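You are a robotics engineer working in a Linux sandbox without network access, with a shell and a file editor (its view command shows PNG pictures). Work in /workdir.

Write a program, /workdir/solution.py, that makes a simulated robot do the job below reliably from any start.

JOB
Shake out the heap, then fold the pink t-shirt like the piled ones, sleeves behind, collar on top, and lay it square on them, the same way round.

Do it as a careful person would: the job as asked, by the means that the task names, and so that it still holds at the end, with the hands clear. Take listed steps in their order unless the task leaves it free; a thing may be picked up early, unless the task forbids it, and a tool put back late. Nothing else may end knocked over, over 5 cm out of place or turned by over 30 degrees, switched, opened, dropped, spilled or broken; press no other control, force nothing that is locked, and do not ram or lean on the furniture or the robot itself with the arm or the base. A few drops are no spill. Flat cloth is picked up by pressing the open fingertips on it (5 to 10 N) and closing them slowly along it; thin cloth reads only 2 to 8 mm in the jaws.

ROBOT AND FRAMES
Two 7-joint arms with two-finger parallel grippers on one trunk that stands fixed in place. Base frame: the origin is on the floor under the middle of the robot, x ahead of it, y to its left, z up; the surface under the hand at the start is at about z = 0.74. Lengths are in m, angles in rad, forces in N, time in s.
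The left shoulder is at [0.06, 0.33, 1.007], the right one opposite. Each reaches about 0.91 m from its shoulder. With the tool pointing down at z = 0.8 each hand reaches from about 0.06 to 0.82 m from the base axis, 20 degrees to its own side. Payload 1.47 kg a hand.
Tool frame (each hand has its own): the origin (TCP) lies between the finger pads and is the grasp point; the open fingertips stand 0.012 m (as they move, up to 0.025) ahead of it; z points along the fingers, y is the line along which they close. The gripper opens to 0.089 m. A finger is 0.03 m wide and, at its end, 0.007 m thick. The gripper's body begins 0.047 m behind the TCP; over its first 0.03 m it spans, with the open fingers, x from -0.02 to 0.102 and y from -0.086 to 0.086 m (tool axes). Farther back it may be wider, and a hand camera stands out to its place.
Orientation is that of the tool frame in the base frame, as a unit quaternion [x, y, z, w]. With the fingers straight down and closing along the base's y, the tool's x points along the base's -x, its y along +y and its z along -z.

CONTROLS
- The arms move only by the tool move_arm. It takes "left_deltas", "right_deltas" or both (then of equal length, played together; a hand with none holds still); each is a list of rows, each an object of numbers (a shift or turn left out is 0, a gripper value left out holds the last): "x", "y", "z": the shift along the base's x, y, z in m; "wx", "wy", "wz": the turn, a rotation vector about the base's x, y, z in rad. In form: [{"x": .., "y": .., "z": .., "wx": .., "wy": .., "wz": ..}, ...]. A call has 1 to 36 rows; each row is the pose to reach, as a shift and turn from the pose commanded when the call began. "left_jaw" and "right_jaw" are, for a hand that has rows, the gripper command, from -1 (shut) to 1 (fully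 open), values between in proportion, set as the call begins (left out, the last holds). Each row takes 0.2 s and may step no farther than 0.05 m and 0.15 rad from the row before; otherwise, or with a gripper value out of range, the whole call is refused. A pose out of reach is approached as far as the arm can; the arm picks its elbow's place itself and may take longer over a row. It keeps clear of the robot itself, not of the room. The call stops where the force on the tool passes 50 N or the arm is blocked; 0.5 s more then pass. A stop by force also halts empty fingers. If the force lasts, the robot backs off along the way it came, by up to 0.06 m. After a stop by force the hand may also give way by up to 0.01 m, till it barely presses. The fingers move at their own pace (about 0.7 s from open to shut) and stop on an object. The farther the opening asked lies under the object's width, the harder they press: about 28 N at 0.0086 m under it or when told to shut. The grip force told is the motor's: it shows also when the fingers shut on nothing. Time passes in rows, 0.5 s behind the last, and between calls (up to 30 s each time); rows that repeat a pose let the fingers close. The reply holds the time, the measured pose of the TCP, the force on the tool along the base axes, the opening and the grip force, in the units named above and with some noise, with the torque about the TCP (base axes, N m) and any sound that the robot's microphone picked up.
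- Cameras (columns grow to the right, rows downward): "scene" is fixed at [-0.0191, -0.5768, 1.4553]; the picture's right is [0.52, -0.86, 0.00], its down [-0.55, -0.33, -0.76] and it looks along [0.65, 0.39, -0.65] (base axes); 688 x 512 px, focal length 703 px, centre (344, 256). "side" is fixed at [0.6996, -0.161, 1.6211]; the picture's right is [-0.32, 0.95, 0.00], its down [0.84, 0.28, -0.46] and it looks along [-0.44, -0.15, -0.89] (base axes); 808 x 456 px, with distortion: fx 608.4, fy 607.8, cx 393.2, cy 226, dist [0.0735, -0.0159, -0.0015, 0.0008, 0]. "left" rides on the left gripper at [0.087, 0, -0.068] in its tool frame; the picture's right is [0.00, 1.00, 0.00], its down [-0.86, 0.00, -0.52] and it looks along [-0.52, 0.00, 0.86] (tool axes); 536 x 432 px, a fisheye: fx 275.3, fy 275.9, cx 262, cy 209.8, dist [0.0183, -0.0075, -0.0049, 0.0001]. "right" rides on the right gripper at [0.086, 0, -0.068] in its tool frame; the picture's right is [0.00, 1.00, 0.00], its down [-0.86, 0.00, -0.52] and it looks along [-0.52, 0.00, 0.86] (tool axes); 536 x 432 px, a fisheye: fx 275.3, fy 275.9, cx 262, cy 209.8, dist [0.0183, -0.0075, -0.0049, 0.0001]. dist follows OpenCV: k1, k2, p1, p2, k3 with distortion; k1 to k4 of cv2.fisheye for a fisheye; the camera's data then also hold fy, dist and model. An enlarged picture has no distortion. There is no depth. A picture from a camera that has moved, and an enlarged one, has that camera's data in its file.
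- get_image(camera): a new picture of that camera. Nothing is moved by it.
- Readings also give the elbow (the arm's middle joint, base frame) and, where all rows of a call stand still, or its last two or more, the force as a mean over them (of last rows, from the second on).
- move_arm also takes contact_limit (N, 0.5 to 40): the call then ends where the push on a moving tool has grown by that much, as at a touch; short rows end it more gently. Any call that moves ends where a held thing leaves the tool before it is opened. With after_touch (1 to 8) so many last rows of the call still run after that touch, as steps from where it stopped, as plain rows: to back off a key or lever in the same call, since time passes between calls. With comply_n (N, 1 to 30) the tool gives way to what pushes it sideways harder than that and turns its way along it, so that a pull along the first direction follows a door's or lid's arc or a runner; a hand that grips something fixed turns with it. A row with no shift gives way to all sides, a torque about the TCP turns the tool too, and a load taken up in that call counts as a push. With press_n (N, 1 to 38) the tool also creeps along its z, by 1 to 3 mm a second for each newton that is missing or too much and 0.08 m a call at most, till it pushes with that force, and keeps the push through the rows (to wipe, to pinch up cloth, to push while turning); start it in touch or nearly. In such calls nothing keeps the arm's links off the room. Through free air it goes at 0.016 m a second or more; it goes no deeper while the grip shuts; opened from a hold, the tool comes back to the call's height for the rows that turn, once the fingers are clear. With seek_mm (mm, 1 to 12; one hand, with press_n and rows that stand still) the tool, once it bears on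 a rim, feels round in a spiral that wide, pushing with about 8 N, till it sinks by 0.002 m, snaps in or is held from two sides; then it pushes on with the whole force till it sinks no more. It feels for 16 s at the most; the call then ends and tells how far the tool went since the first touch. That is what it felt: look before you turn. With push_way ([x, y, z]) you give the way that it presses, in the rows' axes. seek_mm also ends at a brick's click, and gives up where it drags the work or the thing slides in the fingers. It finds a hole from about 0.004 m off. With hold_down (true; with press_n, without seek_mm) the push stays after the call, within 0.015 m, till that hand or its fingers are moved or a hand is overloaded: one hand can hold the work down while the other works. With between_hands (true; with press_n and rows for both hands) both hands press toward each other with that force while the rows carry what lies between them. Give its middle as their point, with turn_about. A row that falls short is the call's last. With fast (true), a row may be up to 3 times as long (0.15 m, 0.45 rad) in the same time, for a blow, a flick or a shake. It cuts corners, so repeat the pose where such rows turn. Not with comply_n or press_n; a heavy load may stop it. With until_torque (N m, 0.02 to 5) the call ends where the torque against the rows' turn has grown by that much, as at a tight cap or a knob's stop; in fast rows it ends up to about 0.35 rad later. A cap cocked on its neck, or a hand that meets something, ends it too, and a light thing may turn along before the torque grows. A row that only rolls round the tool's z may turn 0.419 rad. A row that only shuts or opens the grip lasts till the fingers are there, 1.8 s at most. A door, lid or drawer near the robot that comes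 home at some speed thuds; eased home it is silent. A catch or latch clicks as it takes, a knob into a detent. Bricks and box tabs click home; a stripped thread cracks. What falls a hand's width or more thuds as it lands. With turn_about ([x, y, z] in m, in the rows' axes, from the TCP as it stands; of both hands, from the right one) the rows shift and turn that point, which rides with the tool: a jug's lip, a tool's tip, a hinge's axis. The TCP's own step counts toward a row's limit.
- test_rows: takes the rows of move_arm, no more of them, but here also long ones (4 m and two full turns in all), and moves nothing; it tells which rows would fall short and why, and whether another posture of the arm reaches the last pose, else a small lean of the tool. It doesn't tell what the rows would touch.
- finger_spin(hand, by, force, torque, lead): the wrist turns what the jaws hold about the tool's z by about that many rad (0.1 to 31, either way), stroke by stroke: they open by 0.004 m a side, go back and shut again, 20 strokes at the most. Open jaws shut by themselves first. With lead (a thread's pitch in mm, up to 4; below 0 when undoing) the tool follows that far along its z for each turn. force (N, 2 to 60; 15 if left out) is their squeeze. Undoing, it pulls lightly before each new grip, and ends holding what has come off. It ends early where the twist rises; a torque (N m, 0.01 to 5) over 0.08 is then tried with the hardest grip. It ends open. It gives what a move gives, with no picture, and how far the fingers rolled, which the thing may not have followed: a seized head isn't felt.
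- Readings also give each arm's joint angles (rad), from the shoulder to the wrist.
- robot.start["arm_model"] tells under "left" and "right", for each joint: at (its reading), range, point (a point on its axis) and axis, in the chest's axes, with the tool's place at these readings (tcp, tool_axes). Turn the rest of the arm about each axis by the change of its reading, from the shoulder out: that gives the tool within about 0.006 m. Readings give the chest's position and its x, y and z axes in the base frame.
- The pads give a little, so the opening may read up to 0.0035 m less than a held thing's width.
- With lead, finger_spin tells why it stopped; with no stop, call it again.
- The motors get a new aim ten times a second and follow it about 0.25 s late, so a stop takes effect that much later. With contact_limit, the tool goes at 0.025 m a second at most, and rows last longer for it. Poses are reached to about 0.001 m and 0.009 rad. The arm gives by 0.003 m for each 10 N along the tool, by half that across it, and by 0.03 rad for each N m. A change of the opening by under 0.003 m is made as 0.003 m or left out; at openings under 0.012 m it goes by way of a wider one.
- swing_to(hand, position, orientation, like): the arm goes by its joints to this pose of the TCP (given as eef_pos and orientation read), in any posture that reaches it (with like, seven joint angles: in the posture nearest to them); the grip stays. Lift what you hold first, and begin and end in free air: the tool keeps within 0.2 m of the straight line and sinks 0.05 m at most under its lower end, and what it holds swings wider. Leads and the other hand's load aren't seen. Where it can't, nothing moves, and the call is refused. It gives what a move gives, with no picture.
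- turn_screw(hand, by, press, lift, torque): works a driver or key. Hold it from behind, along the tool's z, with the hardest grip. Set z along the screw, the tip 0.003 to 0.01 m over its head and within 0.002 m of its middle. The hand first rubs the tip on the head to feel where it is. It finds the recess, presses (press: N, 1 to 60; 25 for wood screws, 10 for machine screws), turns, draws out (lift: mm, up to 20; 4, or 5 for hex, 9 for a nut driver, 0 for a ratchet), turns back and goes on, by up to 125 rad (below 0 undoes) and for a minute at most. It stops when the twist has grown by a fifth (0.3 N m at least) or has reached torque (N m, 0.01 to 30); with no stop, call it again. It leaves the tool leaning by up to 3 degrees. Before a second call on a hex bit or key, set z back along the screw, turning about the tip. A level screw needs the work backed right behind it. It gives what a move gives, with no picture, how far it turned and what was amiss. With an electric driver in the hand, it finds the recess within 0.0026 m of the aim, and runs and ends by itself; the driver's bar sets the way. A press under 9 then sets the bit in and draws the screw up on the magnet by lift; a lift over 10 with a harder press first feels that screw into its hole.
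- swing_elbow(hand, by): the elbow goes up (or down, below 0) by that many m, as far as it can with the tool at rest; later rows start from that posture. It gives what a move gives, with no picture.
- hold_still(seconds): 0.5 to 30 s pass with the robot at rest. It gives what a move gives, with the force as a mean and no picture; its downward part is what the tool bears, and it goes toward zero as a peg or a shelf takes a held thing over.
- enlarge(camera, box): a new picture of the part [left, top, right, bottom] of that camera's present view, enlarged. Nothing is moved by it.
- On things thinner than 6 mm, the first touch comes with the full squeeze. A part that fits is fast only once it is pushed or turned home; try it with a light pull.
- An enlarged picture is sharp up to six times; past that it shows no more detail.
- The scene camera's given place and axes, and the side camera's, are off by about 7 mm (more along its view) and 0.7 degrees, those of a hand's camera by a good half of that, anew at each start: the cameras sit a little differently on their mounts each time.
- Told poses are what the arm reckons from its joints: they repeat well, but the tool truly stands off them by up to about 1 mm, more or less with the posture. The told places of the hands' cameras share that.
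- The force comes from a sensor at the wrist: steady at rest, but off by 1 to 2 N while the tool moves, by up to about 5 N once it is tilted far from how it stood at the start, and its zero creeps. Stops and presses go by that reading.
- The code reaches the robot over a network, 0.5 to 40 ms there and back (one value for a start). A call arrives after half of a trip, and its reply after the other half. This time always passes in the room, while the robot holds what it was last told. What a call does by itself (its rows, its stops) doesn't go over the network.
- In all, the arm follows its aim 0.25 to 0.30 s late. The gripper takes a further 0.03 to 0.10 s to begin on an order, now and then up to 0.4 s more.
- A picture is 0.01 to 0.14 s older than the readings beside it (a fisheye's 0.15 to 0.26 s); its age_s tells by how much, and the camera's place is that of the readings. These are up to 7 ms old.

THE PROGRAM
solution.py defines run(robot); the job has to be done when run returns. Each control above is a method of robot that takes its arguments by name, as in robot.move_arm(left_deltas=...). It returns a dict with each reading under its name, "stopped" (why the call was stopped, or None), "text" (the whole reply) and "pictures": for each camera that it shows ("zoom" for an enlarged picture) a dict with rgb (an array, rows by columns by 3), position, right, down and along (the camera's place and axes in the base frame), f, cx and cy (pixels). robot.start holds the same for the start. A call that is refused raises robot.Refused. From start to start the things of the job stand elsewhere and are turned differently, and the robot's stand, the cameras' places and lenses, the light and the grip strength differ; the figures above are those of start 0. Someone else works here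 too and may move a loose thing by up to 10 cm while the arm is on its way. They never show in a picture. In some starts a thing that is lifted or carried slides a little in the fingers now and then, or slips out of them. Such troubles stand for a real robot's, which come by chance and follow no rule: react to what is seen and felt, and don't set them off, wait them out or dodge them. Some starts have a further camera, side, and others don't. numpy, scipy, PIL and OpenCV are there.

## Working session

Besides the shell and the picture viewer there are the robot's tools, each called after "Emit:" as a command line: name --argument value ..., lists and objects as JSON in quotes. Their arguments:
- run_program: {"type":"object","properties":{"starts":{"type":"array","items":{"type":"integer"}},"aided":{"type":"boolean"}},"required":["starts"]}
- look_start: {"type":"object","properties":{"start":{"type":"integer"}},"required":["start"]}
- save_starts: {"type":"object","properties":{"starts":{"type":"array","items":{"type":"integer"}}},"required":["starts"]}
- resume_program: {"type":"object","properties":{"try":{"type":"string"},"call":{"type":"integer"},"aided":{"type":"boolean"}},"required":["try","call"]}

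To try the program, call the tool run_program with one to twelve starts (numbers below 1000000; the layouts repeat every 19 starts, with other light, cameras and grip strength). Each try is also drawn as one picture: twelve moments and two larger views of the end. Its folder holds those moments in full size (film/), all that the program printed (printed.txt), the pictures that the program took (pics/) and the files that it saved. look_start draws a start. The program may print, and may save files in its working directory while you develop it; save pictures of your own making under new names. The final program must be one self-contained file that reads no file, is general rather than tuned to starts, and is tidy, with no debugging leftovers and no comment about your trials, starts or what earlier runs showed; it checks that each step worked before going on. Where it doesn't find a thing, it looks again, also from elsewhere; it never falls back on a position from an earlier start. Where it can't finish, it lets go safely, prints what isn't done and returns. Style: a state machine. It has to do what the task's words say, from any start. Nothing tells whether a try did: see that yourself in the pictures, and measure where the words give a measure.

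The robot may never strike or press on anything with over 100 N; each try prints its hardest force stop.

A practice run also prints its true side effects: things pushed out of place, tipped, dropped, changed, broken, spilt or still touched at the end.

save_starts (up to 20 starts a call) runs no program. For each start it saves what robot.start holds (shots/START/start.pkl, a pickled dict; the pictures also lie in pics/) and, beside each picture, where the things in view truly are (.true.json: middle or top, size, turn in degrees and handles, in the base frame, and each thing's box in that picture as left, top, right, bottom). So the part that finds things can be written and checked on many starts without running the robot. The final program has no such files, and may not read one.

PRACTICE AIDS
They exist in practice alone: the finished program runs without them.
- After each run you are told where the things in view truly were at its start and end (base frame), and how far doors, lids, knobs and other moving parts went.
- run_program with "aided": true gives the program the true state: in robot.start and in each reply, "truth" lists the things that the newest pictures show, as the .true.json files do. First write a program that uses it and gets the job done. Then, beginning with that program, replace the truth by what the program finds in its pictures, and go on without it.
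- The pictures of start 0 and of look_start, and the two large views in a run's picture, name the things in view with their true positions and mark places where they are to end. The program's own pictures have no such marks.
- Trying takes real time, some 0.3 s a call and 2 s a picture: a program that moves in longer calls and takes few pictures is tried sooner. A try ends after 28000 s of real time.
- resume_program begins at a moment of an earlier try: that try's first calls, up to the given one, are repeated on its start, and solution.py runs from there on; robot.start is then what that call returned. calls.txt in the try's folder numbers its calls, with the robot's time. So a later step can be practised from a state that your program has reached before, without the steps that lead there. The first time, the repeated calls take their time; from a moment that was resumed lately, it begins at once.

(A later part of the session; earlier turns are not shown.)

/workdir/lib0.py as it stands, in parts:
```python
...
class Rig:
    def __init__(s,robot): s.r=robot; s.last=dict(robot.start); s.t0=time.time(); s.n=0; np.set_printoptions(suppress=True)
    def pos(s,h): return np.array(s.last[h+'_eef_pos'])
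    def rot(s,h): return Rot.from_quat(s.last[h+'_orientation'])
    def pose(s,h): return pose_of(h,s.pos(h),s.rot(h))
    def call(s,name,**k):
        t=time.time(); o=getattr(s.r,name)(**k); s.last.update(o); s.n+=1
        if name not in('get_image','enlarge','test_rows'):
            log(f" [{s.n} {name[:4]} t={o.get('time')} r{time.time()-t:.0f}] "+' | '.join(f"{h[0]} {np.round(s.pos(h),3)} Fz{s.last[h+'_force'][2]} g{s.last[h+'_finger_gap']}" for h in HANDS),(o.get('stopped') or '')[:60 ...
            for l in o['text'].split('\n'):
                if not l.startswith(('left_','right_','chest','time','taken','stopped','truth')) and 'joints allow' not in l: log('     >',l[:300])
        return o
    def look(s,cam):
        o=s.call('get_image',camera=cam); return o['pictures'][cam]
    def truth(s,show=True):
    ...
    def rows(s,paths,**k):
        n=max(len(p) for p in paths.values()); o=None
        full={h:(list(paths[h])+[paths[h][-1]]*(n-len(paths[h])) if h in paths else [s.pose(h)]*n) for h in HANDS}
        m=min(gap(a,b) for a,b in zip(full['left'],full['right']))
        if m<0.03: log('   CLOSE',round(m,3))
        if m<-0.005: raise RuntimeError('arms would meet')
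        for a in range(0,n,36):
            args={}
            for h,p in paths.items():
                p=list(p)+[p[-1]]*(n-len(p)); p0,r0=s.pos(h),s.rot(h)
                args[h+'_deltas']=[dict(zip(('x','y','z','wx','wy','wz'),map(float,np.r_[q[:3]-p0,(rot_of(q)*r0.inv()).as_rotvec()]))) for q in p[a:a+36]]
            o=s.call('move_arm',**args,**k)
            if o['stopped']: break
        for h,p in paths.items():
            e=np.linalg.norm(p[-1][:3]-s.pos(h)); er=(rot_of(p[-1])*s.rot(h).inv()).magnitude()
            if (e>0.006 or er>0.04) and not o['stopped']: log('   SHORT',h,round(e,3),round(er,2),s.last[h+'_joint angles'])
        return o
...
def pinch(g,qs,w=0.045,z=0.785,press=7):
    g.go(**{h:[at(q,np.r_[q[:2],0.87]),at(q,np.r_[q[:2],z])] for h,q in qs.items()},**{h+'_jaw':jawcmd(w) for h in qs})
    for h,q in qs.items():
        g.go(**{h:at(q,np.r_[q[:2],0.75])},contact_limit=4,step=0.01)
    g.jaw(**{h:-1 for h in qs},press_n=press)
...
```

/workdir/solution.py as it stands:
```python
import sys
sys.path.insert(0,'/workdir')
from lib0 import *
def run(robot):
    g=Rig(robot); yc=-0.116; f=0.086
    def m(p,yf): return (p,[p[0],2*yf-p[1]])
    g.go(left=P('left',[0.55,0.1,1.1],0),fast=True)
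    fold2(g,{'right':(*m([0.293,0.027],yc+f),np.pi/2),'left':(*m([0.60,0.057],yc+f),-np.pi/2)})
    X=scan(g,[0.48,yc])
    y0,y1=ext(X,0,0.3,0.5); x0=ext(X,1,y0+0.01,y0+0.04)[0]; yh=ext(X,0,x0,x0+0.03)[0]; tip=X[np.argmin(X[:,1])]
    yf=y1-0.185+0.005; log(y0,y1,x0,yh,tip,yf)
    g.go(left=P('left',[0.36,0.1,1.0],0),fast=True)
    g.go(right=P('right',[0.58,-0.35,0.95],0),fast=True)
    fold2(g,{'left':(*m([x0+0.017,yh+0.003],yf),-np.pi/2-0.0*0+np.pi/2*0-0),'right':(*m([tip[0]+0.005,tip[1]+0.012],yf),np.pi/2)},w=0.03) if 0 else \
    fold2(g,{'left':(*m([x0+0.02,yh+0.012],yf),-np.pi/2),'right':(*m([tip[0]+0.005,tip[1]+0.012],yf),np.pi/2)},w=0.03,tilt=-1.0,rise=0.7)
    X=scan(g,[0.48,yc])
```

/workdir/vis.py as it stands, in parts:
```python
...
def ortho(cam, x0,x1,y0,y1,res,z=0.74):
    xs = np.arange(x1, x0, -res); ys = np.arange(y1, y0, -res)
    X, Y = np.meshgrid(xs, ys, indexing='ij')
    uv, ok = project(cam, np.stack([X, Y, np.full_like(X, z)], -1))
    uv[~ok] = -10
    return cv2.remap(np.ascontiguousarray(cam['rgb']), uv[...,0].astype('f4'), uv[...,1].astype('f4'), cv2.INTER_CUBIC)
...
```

View /workdir/v/a.jpg

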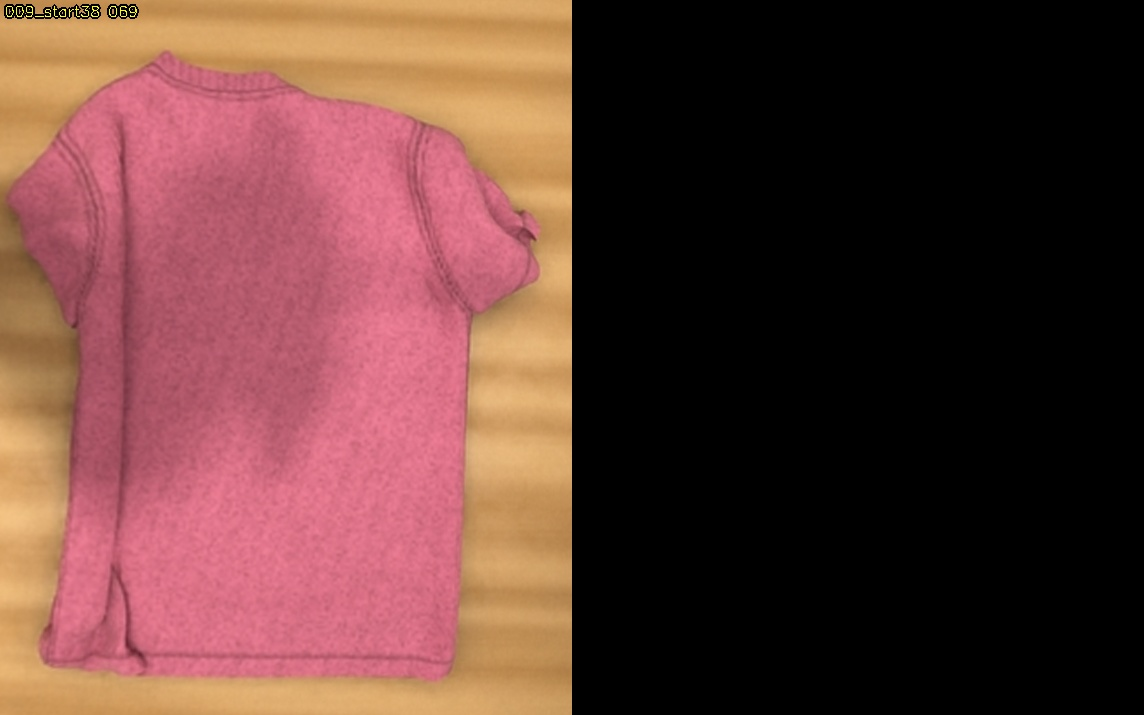

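```bash
cd /workdir
cat > arms.py <<'EOF'
import math

import cv2
import numpy as np
from scipy import ndimage
from scipy.spatial.transform import Rotation

HANDS = ("left", "right")
OTHER = {"left": "right", "right": "left"}
SHOULDER = {"left": np.array([0.06, 0.33, 1.007]), "right": np.array([0.06, -0.33, 1.007])}
TABLE_Z = 0.74
TIP = 0.025                 # the shut fingertips stand this far ahead of the TCP
FULL_GAP = 0.0888
UPPER_ARM, FOREARM = 0.2977, 0.351
REACH = 0.628               # shoulder to wrist, a little short of the stretched arm
CLEAR = 0.015               # least room between the two arms

# Balls that enclose a hand, in tool axes from the fingertips: x, y, z, radius.
HAND_BALLS = np.array([
    [0, 0, -0.03, 0.026], [0, 0.035, -0.075, 0.028], [0, -0.035, -0.075, 0.028],
    [0, 0.025, -0.125, 0.045], [0, -0.025, -0.125, 0.045], [0.087, 0, -0.093, 0.027],
    [0.06, 0, -0.125, 0.02], [-0.04, 0, -0.125, 0.025], [0, 0, -0.17, 0.052],
    [0, 0, -0.22, 0.056], [0, 0, -0.275, 0.056]])
LEANS = np.array([(x, y) for x in np.arange(-10, 11) for y in np.arange(-10, 11)
                  if math.hypot(x, y) <= 10.5]) * 0.15


class Trouble(Exception):
    """A step did not work; the state machine lets go and looks again."""


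# ---------------------------------------------------------------- geometry
# A pose is [x, y, z, lean x, lean y, spin]: the place of the fingertips, the way and angle
# by which the fingers point off the vertical, and the heading of the camera's side.

def wrap(angle):
    return (angle + np.pi) % (2 * np.pi) - np.pi


def unit(angle):
    return np.array([math.cos(angle), math.sin(angle)])


def heading(v):
    return math.atan2(v[1], v[0])


def normed(v):
    return np.asarray(v) / max(np.linalg.norm(v), 1e-9)


def across(v):
    return np.array([-v[1], v[0]])


def bearing(hand, point):
    return heading(np.asarray(point)[:2] - SHOULDER[hand][:2])


def tilt_of(lean):
    lean = np.asarray(lean)
    return Rotation.from_rotvec(np.stack([lean[..., 1], -lean[..., 0], 0 * lean[..., 0]], -1))


def rotation_of(pose):
    spin = pose[..., 5]
    upright = Rotation.from_quat(np.stack([np.cos(spin / 2), np.sin(spin / 2), 0 * spin, 0 * spin], -1))
    return tilt_of(pose[..., 3:5]) * upright


def tcp_of(pose):
    return pose[..., :3] - rotation_of(pose).apply([0, 0, TIP])


def make_pose(hand, point, spin, lean=(0, 0)):
    """The spin is wound to the side of the last joint's stop on which the arm can hold it."""
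    ahead = bearing(hand, point)
    return np.r_[point, lean, ahead + wrap(spin - ahead)]


def shifted(pose, by):
    return pose + np.r_[by, 0, 0, 0]


def raised(pose, by):
    return shifted(pose, (0, 0, by))


def arm_balls(hand, poses):
    """Balls round hand and arm, elbow up, and the stretch from shoulder to wrist, for each pose."""
    axes = rotation_of(poses).as_matrix()
    centres = poses[:, None, :3] + np.einsum("nij,mj->nmi", axes, HAND_BALLS[:, :3])
    tool = axes[:, :, 2]
    top = poses[:, :3] - (0.247 + TIP) * tool - SHOULDER[hand]
    offset = np.cross(tool, np.cross([0, 0, 1.0], top))
    wrist = top - 0.076 * offset / np.linalg.norm(offset, axis=1, keepdims=True)
    stretch = np.linalg.norm(wrist, axis=1, keepdims=True)
    line = wrist / stretch
    span = np.minimum(stretch, UPPER_ARM + FOREARM)
    foot = (UPPER_ARM ** 2 - FOREARM ** 2 + span ** 2) / (2 * span)
    upward = np.array([0, 0, 1.0]) - line * line[:, 2:]
    upward /= np.linalg.norm(upward, axis=1, keepdims=True)
    elbow = foot * line + np.sqrt(np.maximum(UPPER_ARM ** 2 - foot ** 2, 0)) * upward
    links = [wrist + (elbow - wrist) * k for k in np.linspace(0, 1, 6)] + [elbow * 0.7, elbow * 0.35]
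    centres = np.concatenate([centres, np.stack(links, 1) + SHOULDER[hand]], 1)
    return centres, stretch[:, 0]


RADII = np.r_[HAND_BALLS[:, 3], 0.07, 0.07, 0.075, 0.075, 0.08, 0.08, 0.08, 0.08]


def room_between(left, right):
    """Least distance between the arms' balls; the leading axes broadcast."""
    square = ((left ** 2).sum(-1)[..., :, None] + (right ** 2).sum(-1)[..., None, :]
              - 2 * left @ np.swapaxes(right, -1, -2))
    return (np.sqrt(np.maximum(square, 0)) - RADII[:, None] - RADII).min((-1, -2))


def lean_options(hand, wish, pinching, before=None, count=45):
    """The leans nearest to the wish in which the arm reaches the pose and only the fingers touch."""
    if pinching:
        leans = np.arange(-0.8, 0.81, 0.05)[:, None] * unit(wish[5])
    else:
        leans = wish[3:5] + np.vstack([LEANS, LEANS / 3])
    poses = np.tile(wish, (len(leans), 1))
    poses[:, 3:5] = leans
    centres, stretch = arm_balls(hand, poses)
    lowest = (centres[:, 1:, 2] - RADII[1:]).min(1)
    good = ((stretch < REACH) & (stretch > 0.19) & (np.hypot(*leans.T) < 1.6)
            & (lowest > min(wish[2], TABLE_Z + 0.05) + 0.012))
    cost = ((leans - wish[3:5]) ** 2).sum(1) + 200 * np.maximum(stretch - REACH + 0.015, 0) ** 2
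    if before is not None:
        cost += 0.3 * ((leans - before[3:5]) ** 2).sum(1)
    order = np.flatnonzero(good)[np.argsort(cost[good])]
    if len(order) > count:
        order = np.r_[order[:10], order[10:(count - 10) * 8:8]]
    return poses[order], centres[order], cost[order]


def settle_leans(wishes, pinching=False, before=None):
    """Poses at the wished places that are in reach and keep the arms apart, and their cost."""
    options = {h: lean_options(h, wish, pinching, before and before[h]) for h, wish in wishes.items()}
    if any(len(cost) == 0 for _, _, cost in options.values()):
        raise Trouble("a place is out of reach")
    if len(options) == 1:
        (hand, (poses, _, cost)), = options.items()
        return {hand: poses[0]}, cost[0]
    (left, left_balls, left_cost), (right, right_balls, right_cost) = (options[h] for h in HANDS)
    if room_between(left_balls[0], right_balls[0]) > CLEAR + 0.035:
        return {"left": left[0], "right": right[0]}, left_cost[0] + right_cost[0]
    room = room_between(left_balls[:, None], right_balls[None])
    cost = left_cost[:, None] + right_cost + 600 * np.maximum(CLEAR + 0.035 - room, 0) ** 2
    cost[room < CLEAR + 0.01] = np.inf
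    i, j = np.unravel_index(np.argmin(cost), cost.shape)
    if np.isinf(cost[i, j]):
        raise Trouble("the arms would meet")
    return {"left": left[i], "right": right[j]}, cost[i, j]


def settle_way(wishes, before=None):
    """settle_leans along a list of stations."""
    way, total = [], 0.0
    for wish in wishes:
        before, cost = settle_leans(wish, before=before)
        way.append(before)
        total += cost
    return way, total / len(way)


def rows_through(stations, step, turn):
    """Evenly paced poses along the stations (an array: station, hand, pose), the first left out."""
    legs = np.diff(stations, axis=0)
    tcp_legs = np.linalg.norm(np.diff(tcp_of(stations.reshape(-1, 6)).reshape(*stations.shape[:2], 3), axis=0), axis=2)
    turns = np.linalg.norm(legs[..., 3:], axis=2) * (1 + 0.3 * np.hypot(*stations[..., 3:5].T).max())
    clock = np.r_[0, np.cumsum(np.maximum(tcp_legs / step, turns / turn).max(1) + 1e-6)]
    times = np.linspace(0, clock[-1], math.ceil(clock[-1]) + 1)[1:]
    flat = stations.reshape(len(stations), -1)
    return np.stack([np.interp(times, clock, column) for column in flat.T], 1).reshape(len(times), -1, 6)


def jaw_command(gap):
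    return float(np.clip(2 * gap / FULL_GAP - 1, -1, 1))


# ---------------------------------------------------------------- the robot

class Arms:
    """Moves both arms through stations, each a dict of poses by hand."""

    def __init__(self, robot):
        self.robot = robot
        self.readings = dict(robot.start)

    def call(self, name, **arguments):
        try:
            reply = getattr(self.robot, name)(**arguments)
        except self.robot.Refused as refusal:
            raise Trouble(f"{name} was refused: {refusal}")
        self.readings.update(reply)
        return reply

    def picture(self, hand):
        return self.call("get_image", camera=hand)["pictures"][hand]

    def gap(self, hand):
        return self.readings[hand + "_finger_gap"]

    def force(self, hand):
        return np.array(self.readings[hand + "_force"])

    def pose(self, hand):
        rotation = Rotation.from_quat(self.readings[hand + "_orientation"])
        tool = rotation.apply([0, 0, 1.0])
        tip = self.readings[hand + "_eef_pos"] + TIP * tool
        lean = normed(tool[:2]) * math.atan2(math.hypot(tool[0], tool[1]), -tool[2])
        spin = heading((tilt_of(lean).inv() * rotation).apply([1.0, 0, 0]))
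        ahead = bearing(hand, tip - 0.25 * tool)
        return np.r_[tip, lean, ahead + wrap(spin - ahead)]

    def poses(self, hands=HANDS):
        return {hand: self.pose(hand) for hand in hands}

    def rows(self, stations, step=0.047, turn=0.14):
        now, table = self.poses(), []
        for station in [{}] + stations:
            now = {**now, **station}
            table.append([now[hand] for hand in HANDS])
        return rows_through(np.array(table), step, turn)

    @staticmethod
    def room(rows):
        return room_between(*(arm_balls(h, rows[:, i])[0] for i, h in enumerate(HANDS)))

    def is_clear(self, rows):
        now = self.room(np.array([[self.pose(hand) for hand in HANDS]]))[0]
        return self.room(rows).min() > min(CLEAR, now - 0.003)

    def deltas(self, rows, hands):
        arguments = {}
        for hand in hands:
            now, poses = self.pose(hand), rows[:, HANDS.index(hand)]
            turns = (rotation_of(poses) * rotation_of(now).inv()).as_rotvec()
            arguments[hand + "_deltas"] = [dict(zip(("x", "y", "z", "wx", "wy", "wz"), map(float, row)))
                                           for row in np.c_[tcp_of(poses) - tcp_of(now), turns]]
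        return arguments

    def play(self, rows, hands, gaps=None, **options):
        """Plays the rows. Returns why they were stopped at a touch, or None; other stops are Trouble."""
        if not self.is_clear(rows):
            raise Trouble("the arms would meet")
        jaws = {hand + "_jaw": jaw_command(gap) for hand, gap in (gaps or {}).items()}
        for part in np.array_split(rows, math.ceil(len(rows) / 36)):
            stopped = self.call("move_arm", **self.deltas(part, hands), **jaws, **options)["stopped"]
            if stopped and "contact_limit" in options:
                return stopped
            if stopped:
                raise Trouble(stopped)
            for hand in hands:
                miss = np.linalg.norm(self.pose(hand)[:3] - part[-1, HANDS.index(hand), :3])
                if miss > 0.02 and "press_n" not in options:
                    raise Trouble(f"the {hand} arm fell short by {miss:.3f} m")
        return None

    def move(self, *stations, step=0.047, turn=0.14, rest=0, **options):
        rows = self.rows(list(stations), step, turn)
        rows = np.concatenate([rows] + [rows[-1:]] * rest)
        return self.play(rows, [h for h in HANDS if any(h in station for station in stations)], **options)

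    def stay(self, hands, count=1, **options):
        return self.move(self.poses(hands), rest=count - 1, **options)

    def travel(self, goal, parks, **options):
        """Takes empty hands to the goal: together, in turn, or by way of their parking places."""
        ways = [[goal]]
        for first in HANDS:
            second = OTHER[first]
            if len(goal) == 2:
                ways.append([{first: goal[first]}, goal])
                ways.append([{first: parks[first]}, {second: goal[second]}, goal])
        ways.append([{hand: parks[hand] for hand in goal}, goal])
        for way in ways:
            if self.is_clear(self.rows(way)):
                return self.move(*way, **options)
        raise Trouble("the arms block each other's way")

    def pinch(self, poses, gap, force=7):
        """Presses the open fingertips on the cloth at the poses and shuts them."""
        self.move({h: raised(p, 0.05) for h, p in poses.items()}, gaps=dict.fromkeys(poses, gap))
        self.move({h: raised(p, 0.012) for h, p in poses.items()}, step=0.025)
        self.stay(poses, 5, press_n=force)
        self.stay(poses, gaps=dict.fromkeys(poses, 0), press_n=force)
EOF
cat > dev.py <<'EOF'
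import os,time,sys
import numpy as np
import arms
from arms import *
from vis import ortho, project
np.set_printoptions(suppress=True,precision=3,linewidth=200)
_log=None
def log(*a):
    global _log
    if _log is None: _log=open('log.txt','a')
    print(*a,file=_log,flush=True)
def startno(): return int(os.getcwd().split('start')[-1].split('_')[0])
def runno(): return int(os.path.basename(os.getcwd()).split('_')[0])
def instrument(A):
    inner=A.call; A.n=0
    def call(s,name,**k):
        t=time.time(); o=inner(s,name,**k); A.n+=1
        if name=='move_arm':
            ee=[np.linalg.norm(arm_balls(h,s.pose(h)[None])[0][0,16]-s.readings[h+'_elbow']) for h in HANDS]
            log(f"[{A.n} t={o.get('time')} r{time.time()-t:.0f}] "+' | '.join(f"{s.pose(h)[:3]} {np.round(s.pose(h)[3:],1)} F{s.readings[h+'_force'][2]} g{s.gap(h)} e{e:.2f}" for h,e in zip(HANDS,ee) if h+'_deltas' in k),(o.get('stopped') or '')[:90])
            for l in o['text'].split('\n'):
                if not l.startswith(('left_','right_','chest','time','taken','stopped','truth')) and 'joints allow' not in l: log('     >',l[:300], [s.readings[h+'_joint angles'] for h in HANDS] if 'reach' in l else '')
        elif name in('get_image','enlarge'):
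            t=truth(s)
            if t: log(f'[{A.n} pic]',{k:t[k] for k in('own_corners','neck','lies_open','top_z') if k in t})
        return o
    A.call=call
def truth(s,name='pink'):
    T=s.readings.get('truth',[]); T=T if isinstance(T,list) else T.get('things',[])
    for t in T:
        if name in t['name']: return t
def pink(rgb):
    L=np.log(cv2.GaussianBlur(rgb,(0,0),0.8).astype('f4')+4); a=L[...,0]-L[...,1]; b=L[...,2]-L[...,1]
    return (a+b>0.36)&(b>-0.12)&(a-b>0.04)&(rgb[...,0]>35)
def cloud(cam,z=0.745,res=0.0015):
    m=pink(ortho(cam,0.1,1.0,-0.95,0.65,res,z)); m=cv2.morphologyEx(m.astype('u1'),cv2.MORPH_OPEN,np.ones((3,3)))
    n,lab,st,_=cv2.connectedComponentsWithStats(m); m=ndimage.binary_fill_holes(lab==1+np.argmax(st[1:,4]))
    i,j=np.nonzero(m); return np.c_[1.0-i*res,0.65-j*res]
PARK={'left':make_pose('left',[0.36,0.40,1.05],0.),'right':make_pose('right',[0.36,-0.48,1.05],0.)}
def view(h,c,z=1.18,spin=None):
    spin=bearing(h,c) if spin is None else spin
    return make_pose(h,np.r_[np.asarray(c)[:2]-0.05*unit(spin),z],spin,0.25*unit(spin))
def scan(g,c,h='left',spin=None,z=0.745,zc=1.18):
    g.travel({h:view(h,c,zc,spin),OTHER[h]:PARK[OTHER[h]]},PARK,gaps={h:0.09},rest=1)
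    cam=g.call('enlarge',camera=h,box=[110,0,420,280])['pictures']['zoom']
    return cloud(cam,z)
def ext(X,k,lo,hi):
    m=(X[:,k]>lo)&(X[:,k]<hi); return X[m,1-k].min(),X[m,1-k].max()
def near_spin(h,p,d,bias=0.):
    a=bearing(h,p)+bias; return d if abs(wrap(d-a))<=np.pi/2 else d+np.pi
EOF
cat > feas2.py <<'EOF'
from arms import *
import time
def ns(h,p,d):
    a=bearing(h,p)+(0.5 if h=='left' else -0.5); return d if abs(wrap(d-a))<=np.pi/2 else d+np.pi
def op(keys,spin,pinch_first):
    res=[]
    for sw in (0,1):
        W=[]
        hs=HANDS[::-1] if sw else HANDS
        sp={h:ns(h,keys[-1 if not pinch_first else 0][i],spin) for i,h in enumerate(hs)}
        for k in keys: W.append({h:make_pose(h,k[i],sp[h],k[2] if len(k)>2 else (0,0)) for i,h in enumerate(hs)})
        try:
            c0=0;b=None
            if pinch_first: b,c0=settle_leans(W[0],True); W=W[1:]
            res.append((c0,settle_way(W,b)[1]))
        except Trouble: res.append((9,9))
    return res
t0=time.time()
for c in ([0.45,-0.08],[0.5,-0.06],[0.48,0.15],[0.56,0.02],[0.53,0.05]):
    print(c,'   th(collar dir): lay(backup A,B) | foldA foldB (pinch,way) | half ∥,⟂')
    for th in (-120,-105,-90,-75,-60,60,75,90,105,120):
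        u=unit(math.radians(th)); n=across(u); c=np.array(c)
        pt=lambda s,t,z: np.r_[c+s*u+t*n,z]
        lay=op([(pt(s,.135,z),pt(s,-.135,z)) for s,z in((.25,1.15),(0,.93),(-.2,.76))],heading(u),False)
        F=[min(op([(pt(.09,g*a,z),pt(-.2,g*b,z),g*n*l) for a,b,z,l in((.2,.145,.742,0),(.09,.09,.82,.4),(-.02,.03,.755,.7))],heading(u),True),key=sum) for g in(1,-1)]
        H=[min(op([(pt(s,.07,z),pt(s,-.07,z),-u*l) for s,z,l in((-.205,.742,0),(0,.93,.2),(.18,.765,.4))],heading(d),True),key=sum) for d in(u,n)]
        print('  %4d %5.2f %5.2f |'%(th,lay[0][1],lay[1][1]),' '.join('%4.2f/%4.2f'%x for x in F),'|',' '.join('%4.2f/%4.2f'%x for x in H))
print(time.time()-t0)
EOF
python3 feas2.py
```

```text
[0.45, -0.08]    th(collar dir): lay(backup A,B) | foldA foldB (pinch,way) | half ∥,⟂
  -120  0.49  0.06 | 0.00/0.08 0.00/0.08 | 0.45/0.21 0.37/0.31
  -105  0.40  0.21 | 0.00/0.07 0.00/0.07 | 0.45/0.25 0.35/0.34
   -90  0.40  0.65 | 0.00/0.07 0.01/0.08 | 0.45/0.33 0.31/0.37
   -75  0.47  0.81 | 0.00/0.07 0.06/0.08 | 0.45/0.45 0.28/0.50
   -60  0.39  0.96 | 0.00/0.08 0.00/0.08 | 0.45/0.39 0.26/0.52
    60  0.17  9.00 | 0.04/0.10 9.00/9.00 | 0.45/0.23 0.26/0.39
    75  0.18  0.75 | 0.06/0.08 0.06/0.08 | 0.45/0.21 0.26/0.36
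    90  0.17  0.21 | 0.04/0.08 0.00/0.07 | 0.45/0.21 0.29/0.36
   105  0.24  0.10 | 0.00/0.07 0.00/0.07 | 0.45/0.20 9.00/9.00
   120  0.45  0.07 | 0.00/0.08 0.00/0.08 | 0.45/0.20 9.00/9.00
[0.5, -0.06]    th(collar dir): lay(backup A,B) | foldA foldB (pinch,way) | half ∥,⟂
  -120  0.61  0.05 | 9.00/9.00 0.00/0.09 | 0.45/0.20 9.00/9.00
  -105  0.51  0.17 | 0.00/0.07 0.00/0.07 | 0.45/0.26 0.73/0.37
   -90  0.50  0.67 | 0.00/0.07 0.00/0.07 | 0.45/0.35 0.29/0.59
   -75  0.57  0.98 | 0.01/0.07 0.00/0.07 | 0.45/0.44 0.26/0.65
   -60  0.57  1.03 | 9.00/9.00 0.00/0.08 | 0.45/0.48 0.26/0.57
    60  0.27  1.26 | 0.00/0.12 9.00/9.00 | 0.45/0.30 0.26/0.48
    75  0.26  0.85 | 0.00/0.09 9.00/9.00 | 0.45/0.27 0.26/0.55
    90  0.29  0.27 | 0.00/0.08 0.02/0.08 | 0.45/0.27 0.31/0.51
   105  0.36  0.16 | 0.00/0.07 0.00/0.07 | 0.48/0.20 0.54/0.47
   120  0.72  0.12 | 0.00/0.08 0.00/0.08 | 0.47/0.18 9.00/9.00
[0.48, 0.15]    th(collar dir): lay(backup A,B) | foldA foldB (pinch,way) | half ∥,⟂
  -120  0.65  0.31 | 0.00/0.08 0.00/0.08 | 0.53/0.29 9.00/9.00
  -105  0.35  9.00 | 0.00/0.07 0.00/0.07 | 0.47/0.22 9.00/9.00
   -90  0.23  9.00 | 0.08/0.08 0.00/0.08 | 0.45/0.20 9.00/9.00
   -75  0.16  9.00 | 9.00/9.00 0.09/0.13 | 0.45/0.20 0.28/0.35
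   -60  0.16  9.00 | 9.00/9.00 0.06/0.18 | 0.45/0.22 0.26/0.37
    60  9.00  1.25 | 0.00/0.08 0.00/0.08 | 0.45/0.66 0.26/0.79
    75  9.00  1.14 | 0.06/0.08 0.00/0.07 | 0.45/0.53 0.29/0.64
    90  9.00  0.96 | 0.06/0.08 0.00/0.07 | 0.45/0.38 0.28/0.45
   105  9.00  0.39 | 0.01/0.08 0.00/0.07 | 0.45/0.29 0.31/0.32
   120  0.84  0.15 | 0.00/0.10 9.00/9.00 | 0.45/0.23 0.34/0.33
[0.56, 0.02]    th(collar dir): lay(backup A,B) | foldA foldB (pinch,way) | half ∥,⟂
  -120  0.85  0.20 | 9.00/9.00 0.00/0.11 | 0.56/0.18 9.00/9.00
  -105  0.56  0.30 | 9.00/9.00 0.00/0.08 | 0.59/0.23 9.00/9.00
   -90  0.51  0.41 | 9.00/9.00 0.00/0.09 | 0.45/0.43 0.39/0.63
   -75  0.51  0.92 | 9.00/9.00 0.00/0.13 | 0.45/0.44 0.26/0.66
   -60  0.55  2.13 | 9.00/9.00 0.00/0.17 | 0.45/0.47 0.26/0.66
    60  0.80  9.00 | 0.00/0.14 9.00/9.00 | 0.45/0.56 0.26/0.68
    75  0.71  0.91 | 0.00/0.11 9.00/9.00 | 0.45/0.46 0.26/0.75
    90  0.62  0.49 | 0.00/0.08 9.00/9.00 | 0.47/0.31 0.39/0.75
   105  0.59  0.23 | 0.00/0.08 9.00/9.00 | 0.49/0.25 9.00/9.00
   120  0.90  0.14 | 0.00/0.12 9.00/9.00 | 0.48/0.19 9.00/9.00
[0.53, 0.05]    th(collar dir): lay(backup A,B) | foldA foldB (pinch,way) | half ∥,⟂
  -120  0.71  0.18 | 0.10/0.08 0.00/0.08 | 0.52/0.18 9.00/9.00
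  -105  0.45  0.22 | 0.00/0.07 0.00/0.07 | 0.45/0.28 9.00/9.00
   -90  0.38  0.34 | 0.13/0.08 0.00/0.08 | 0.45/0.30 0.34/0.56
   -75  0.34  0.83 | 9.00/9.00 0.00/0.11 | 0.45/0.33 0.26/0.51
   -60  0.38  1.15 | 9.00/9.00 0.00/0.15 | 0.45/0.37 0.26/0.53
    60  0.68  9.00 | 0.00/0.10 9.00/9.00 | 0.45/0.56 0.26/0.68
    75  0.68  9.00 | 0.00/0.08 9.00/9.00 | 0.45/0.41 0.26/0.67
    90  0.61  0.43 | 0.00/0.07 0.01/0.07 | 0.45/0.35 0.33/0.70
   105  0.54  0.19 | 0.00/0.08 0.02/0.07 | 0.45/0.23 0.53/0.70
   120  0.79  0.08 | 0.00/0.10 9.00/9.00 | 0.45/0.20 0.99/0.84
15.54313611984253
```

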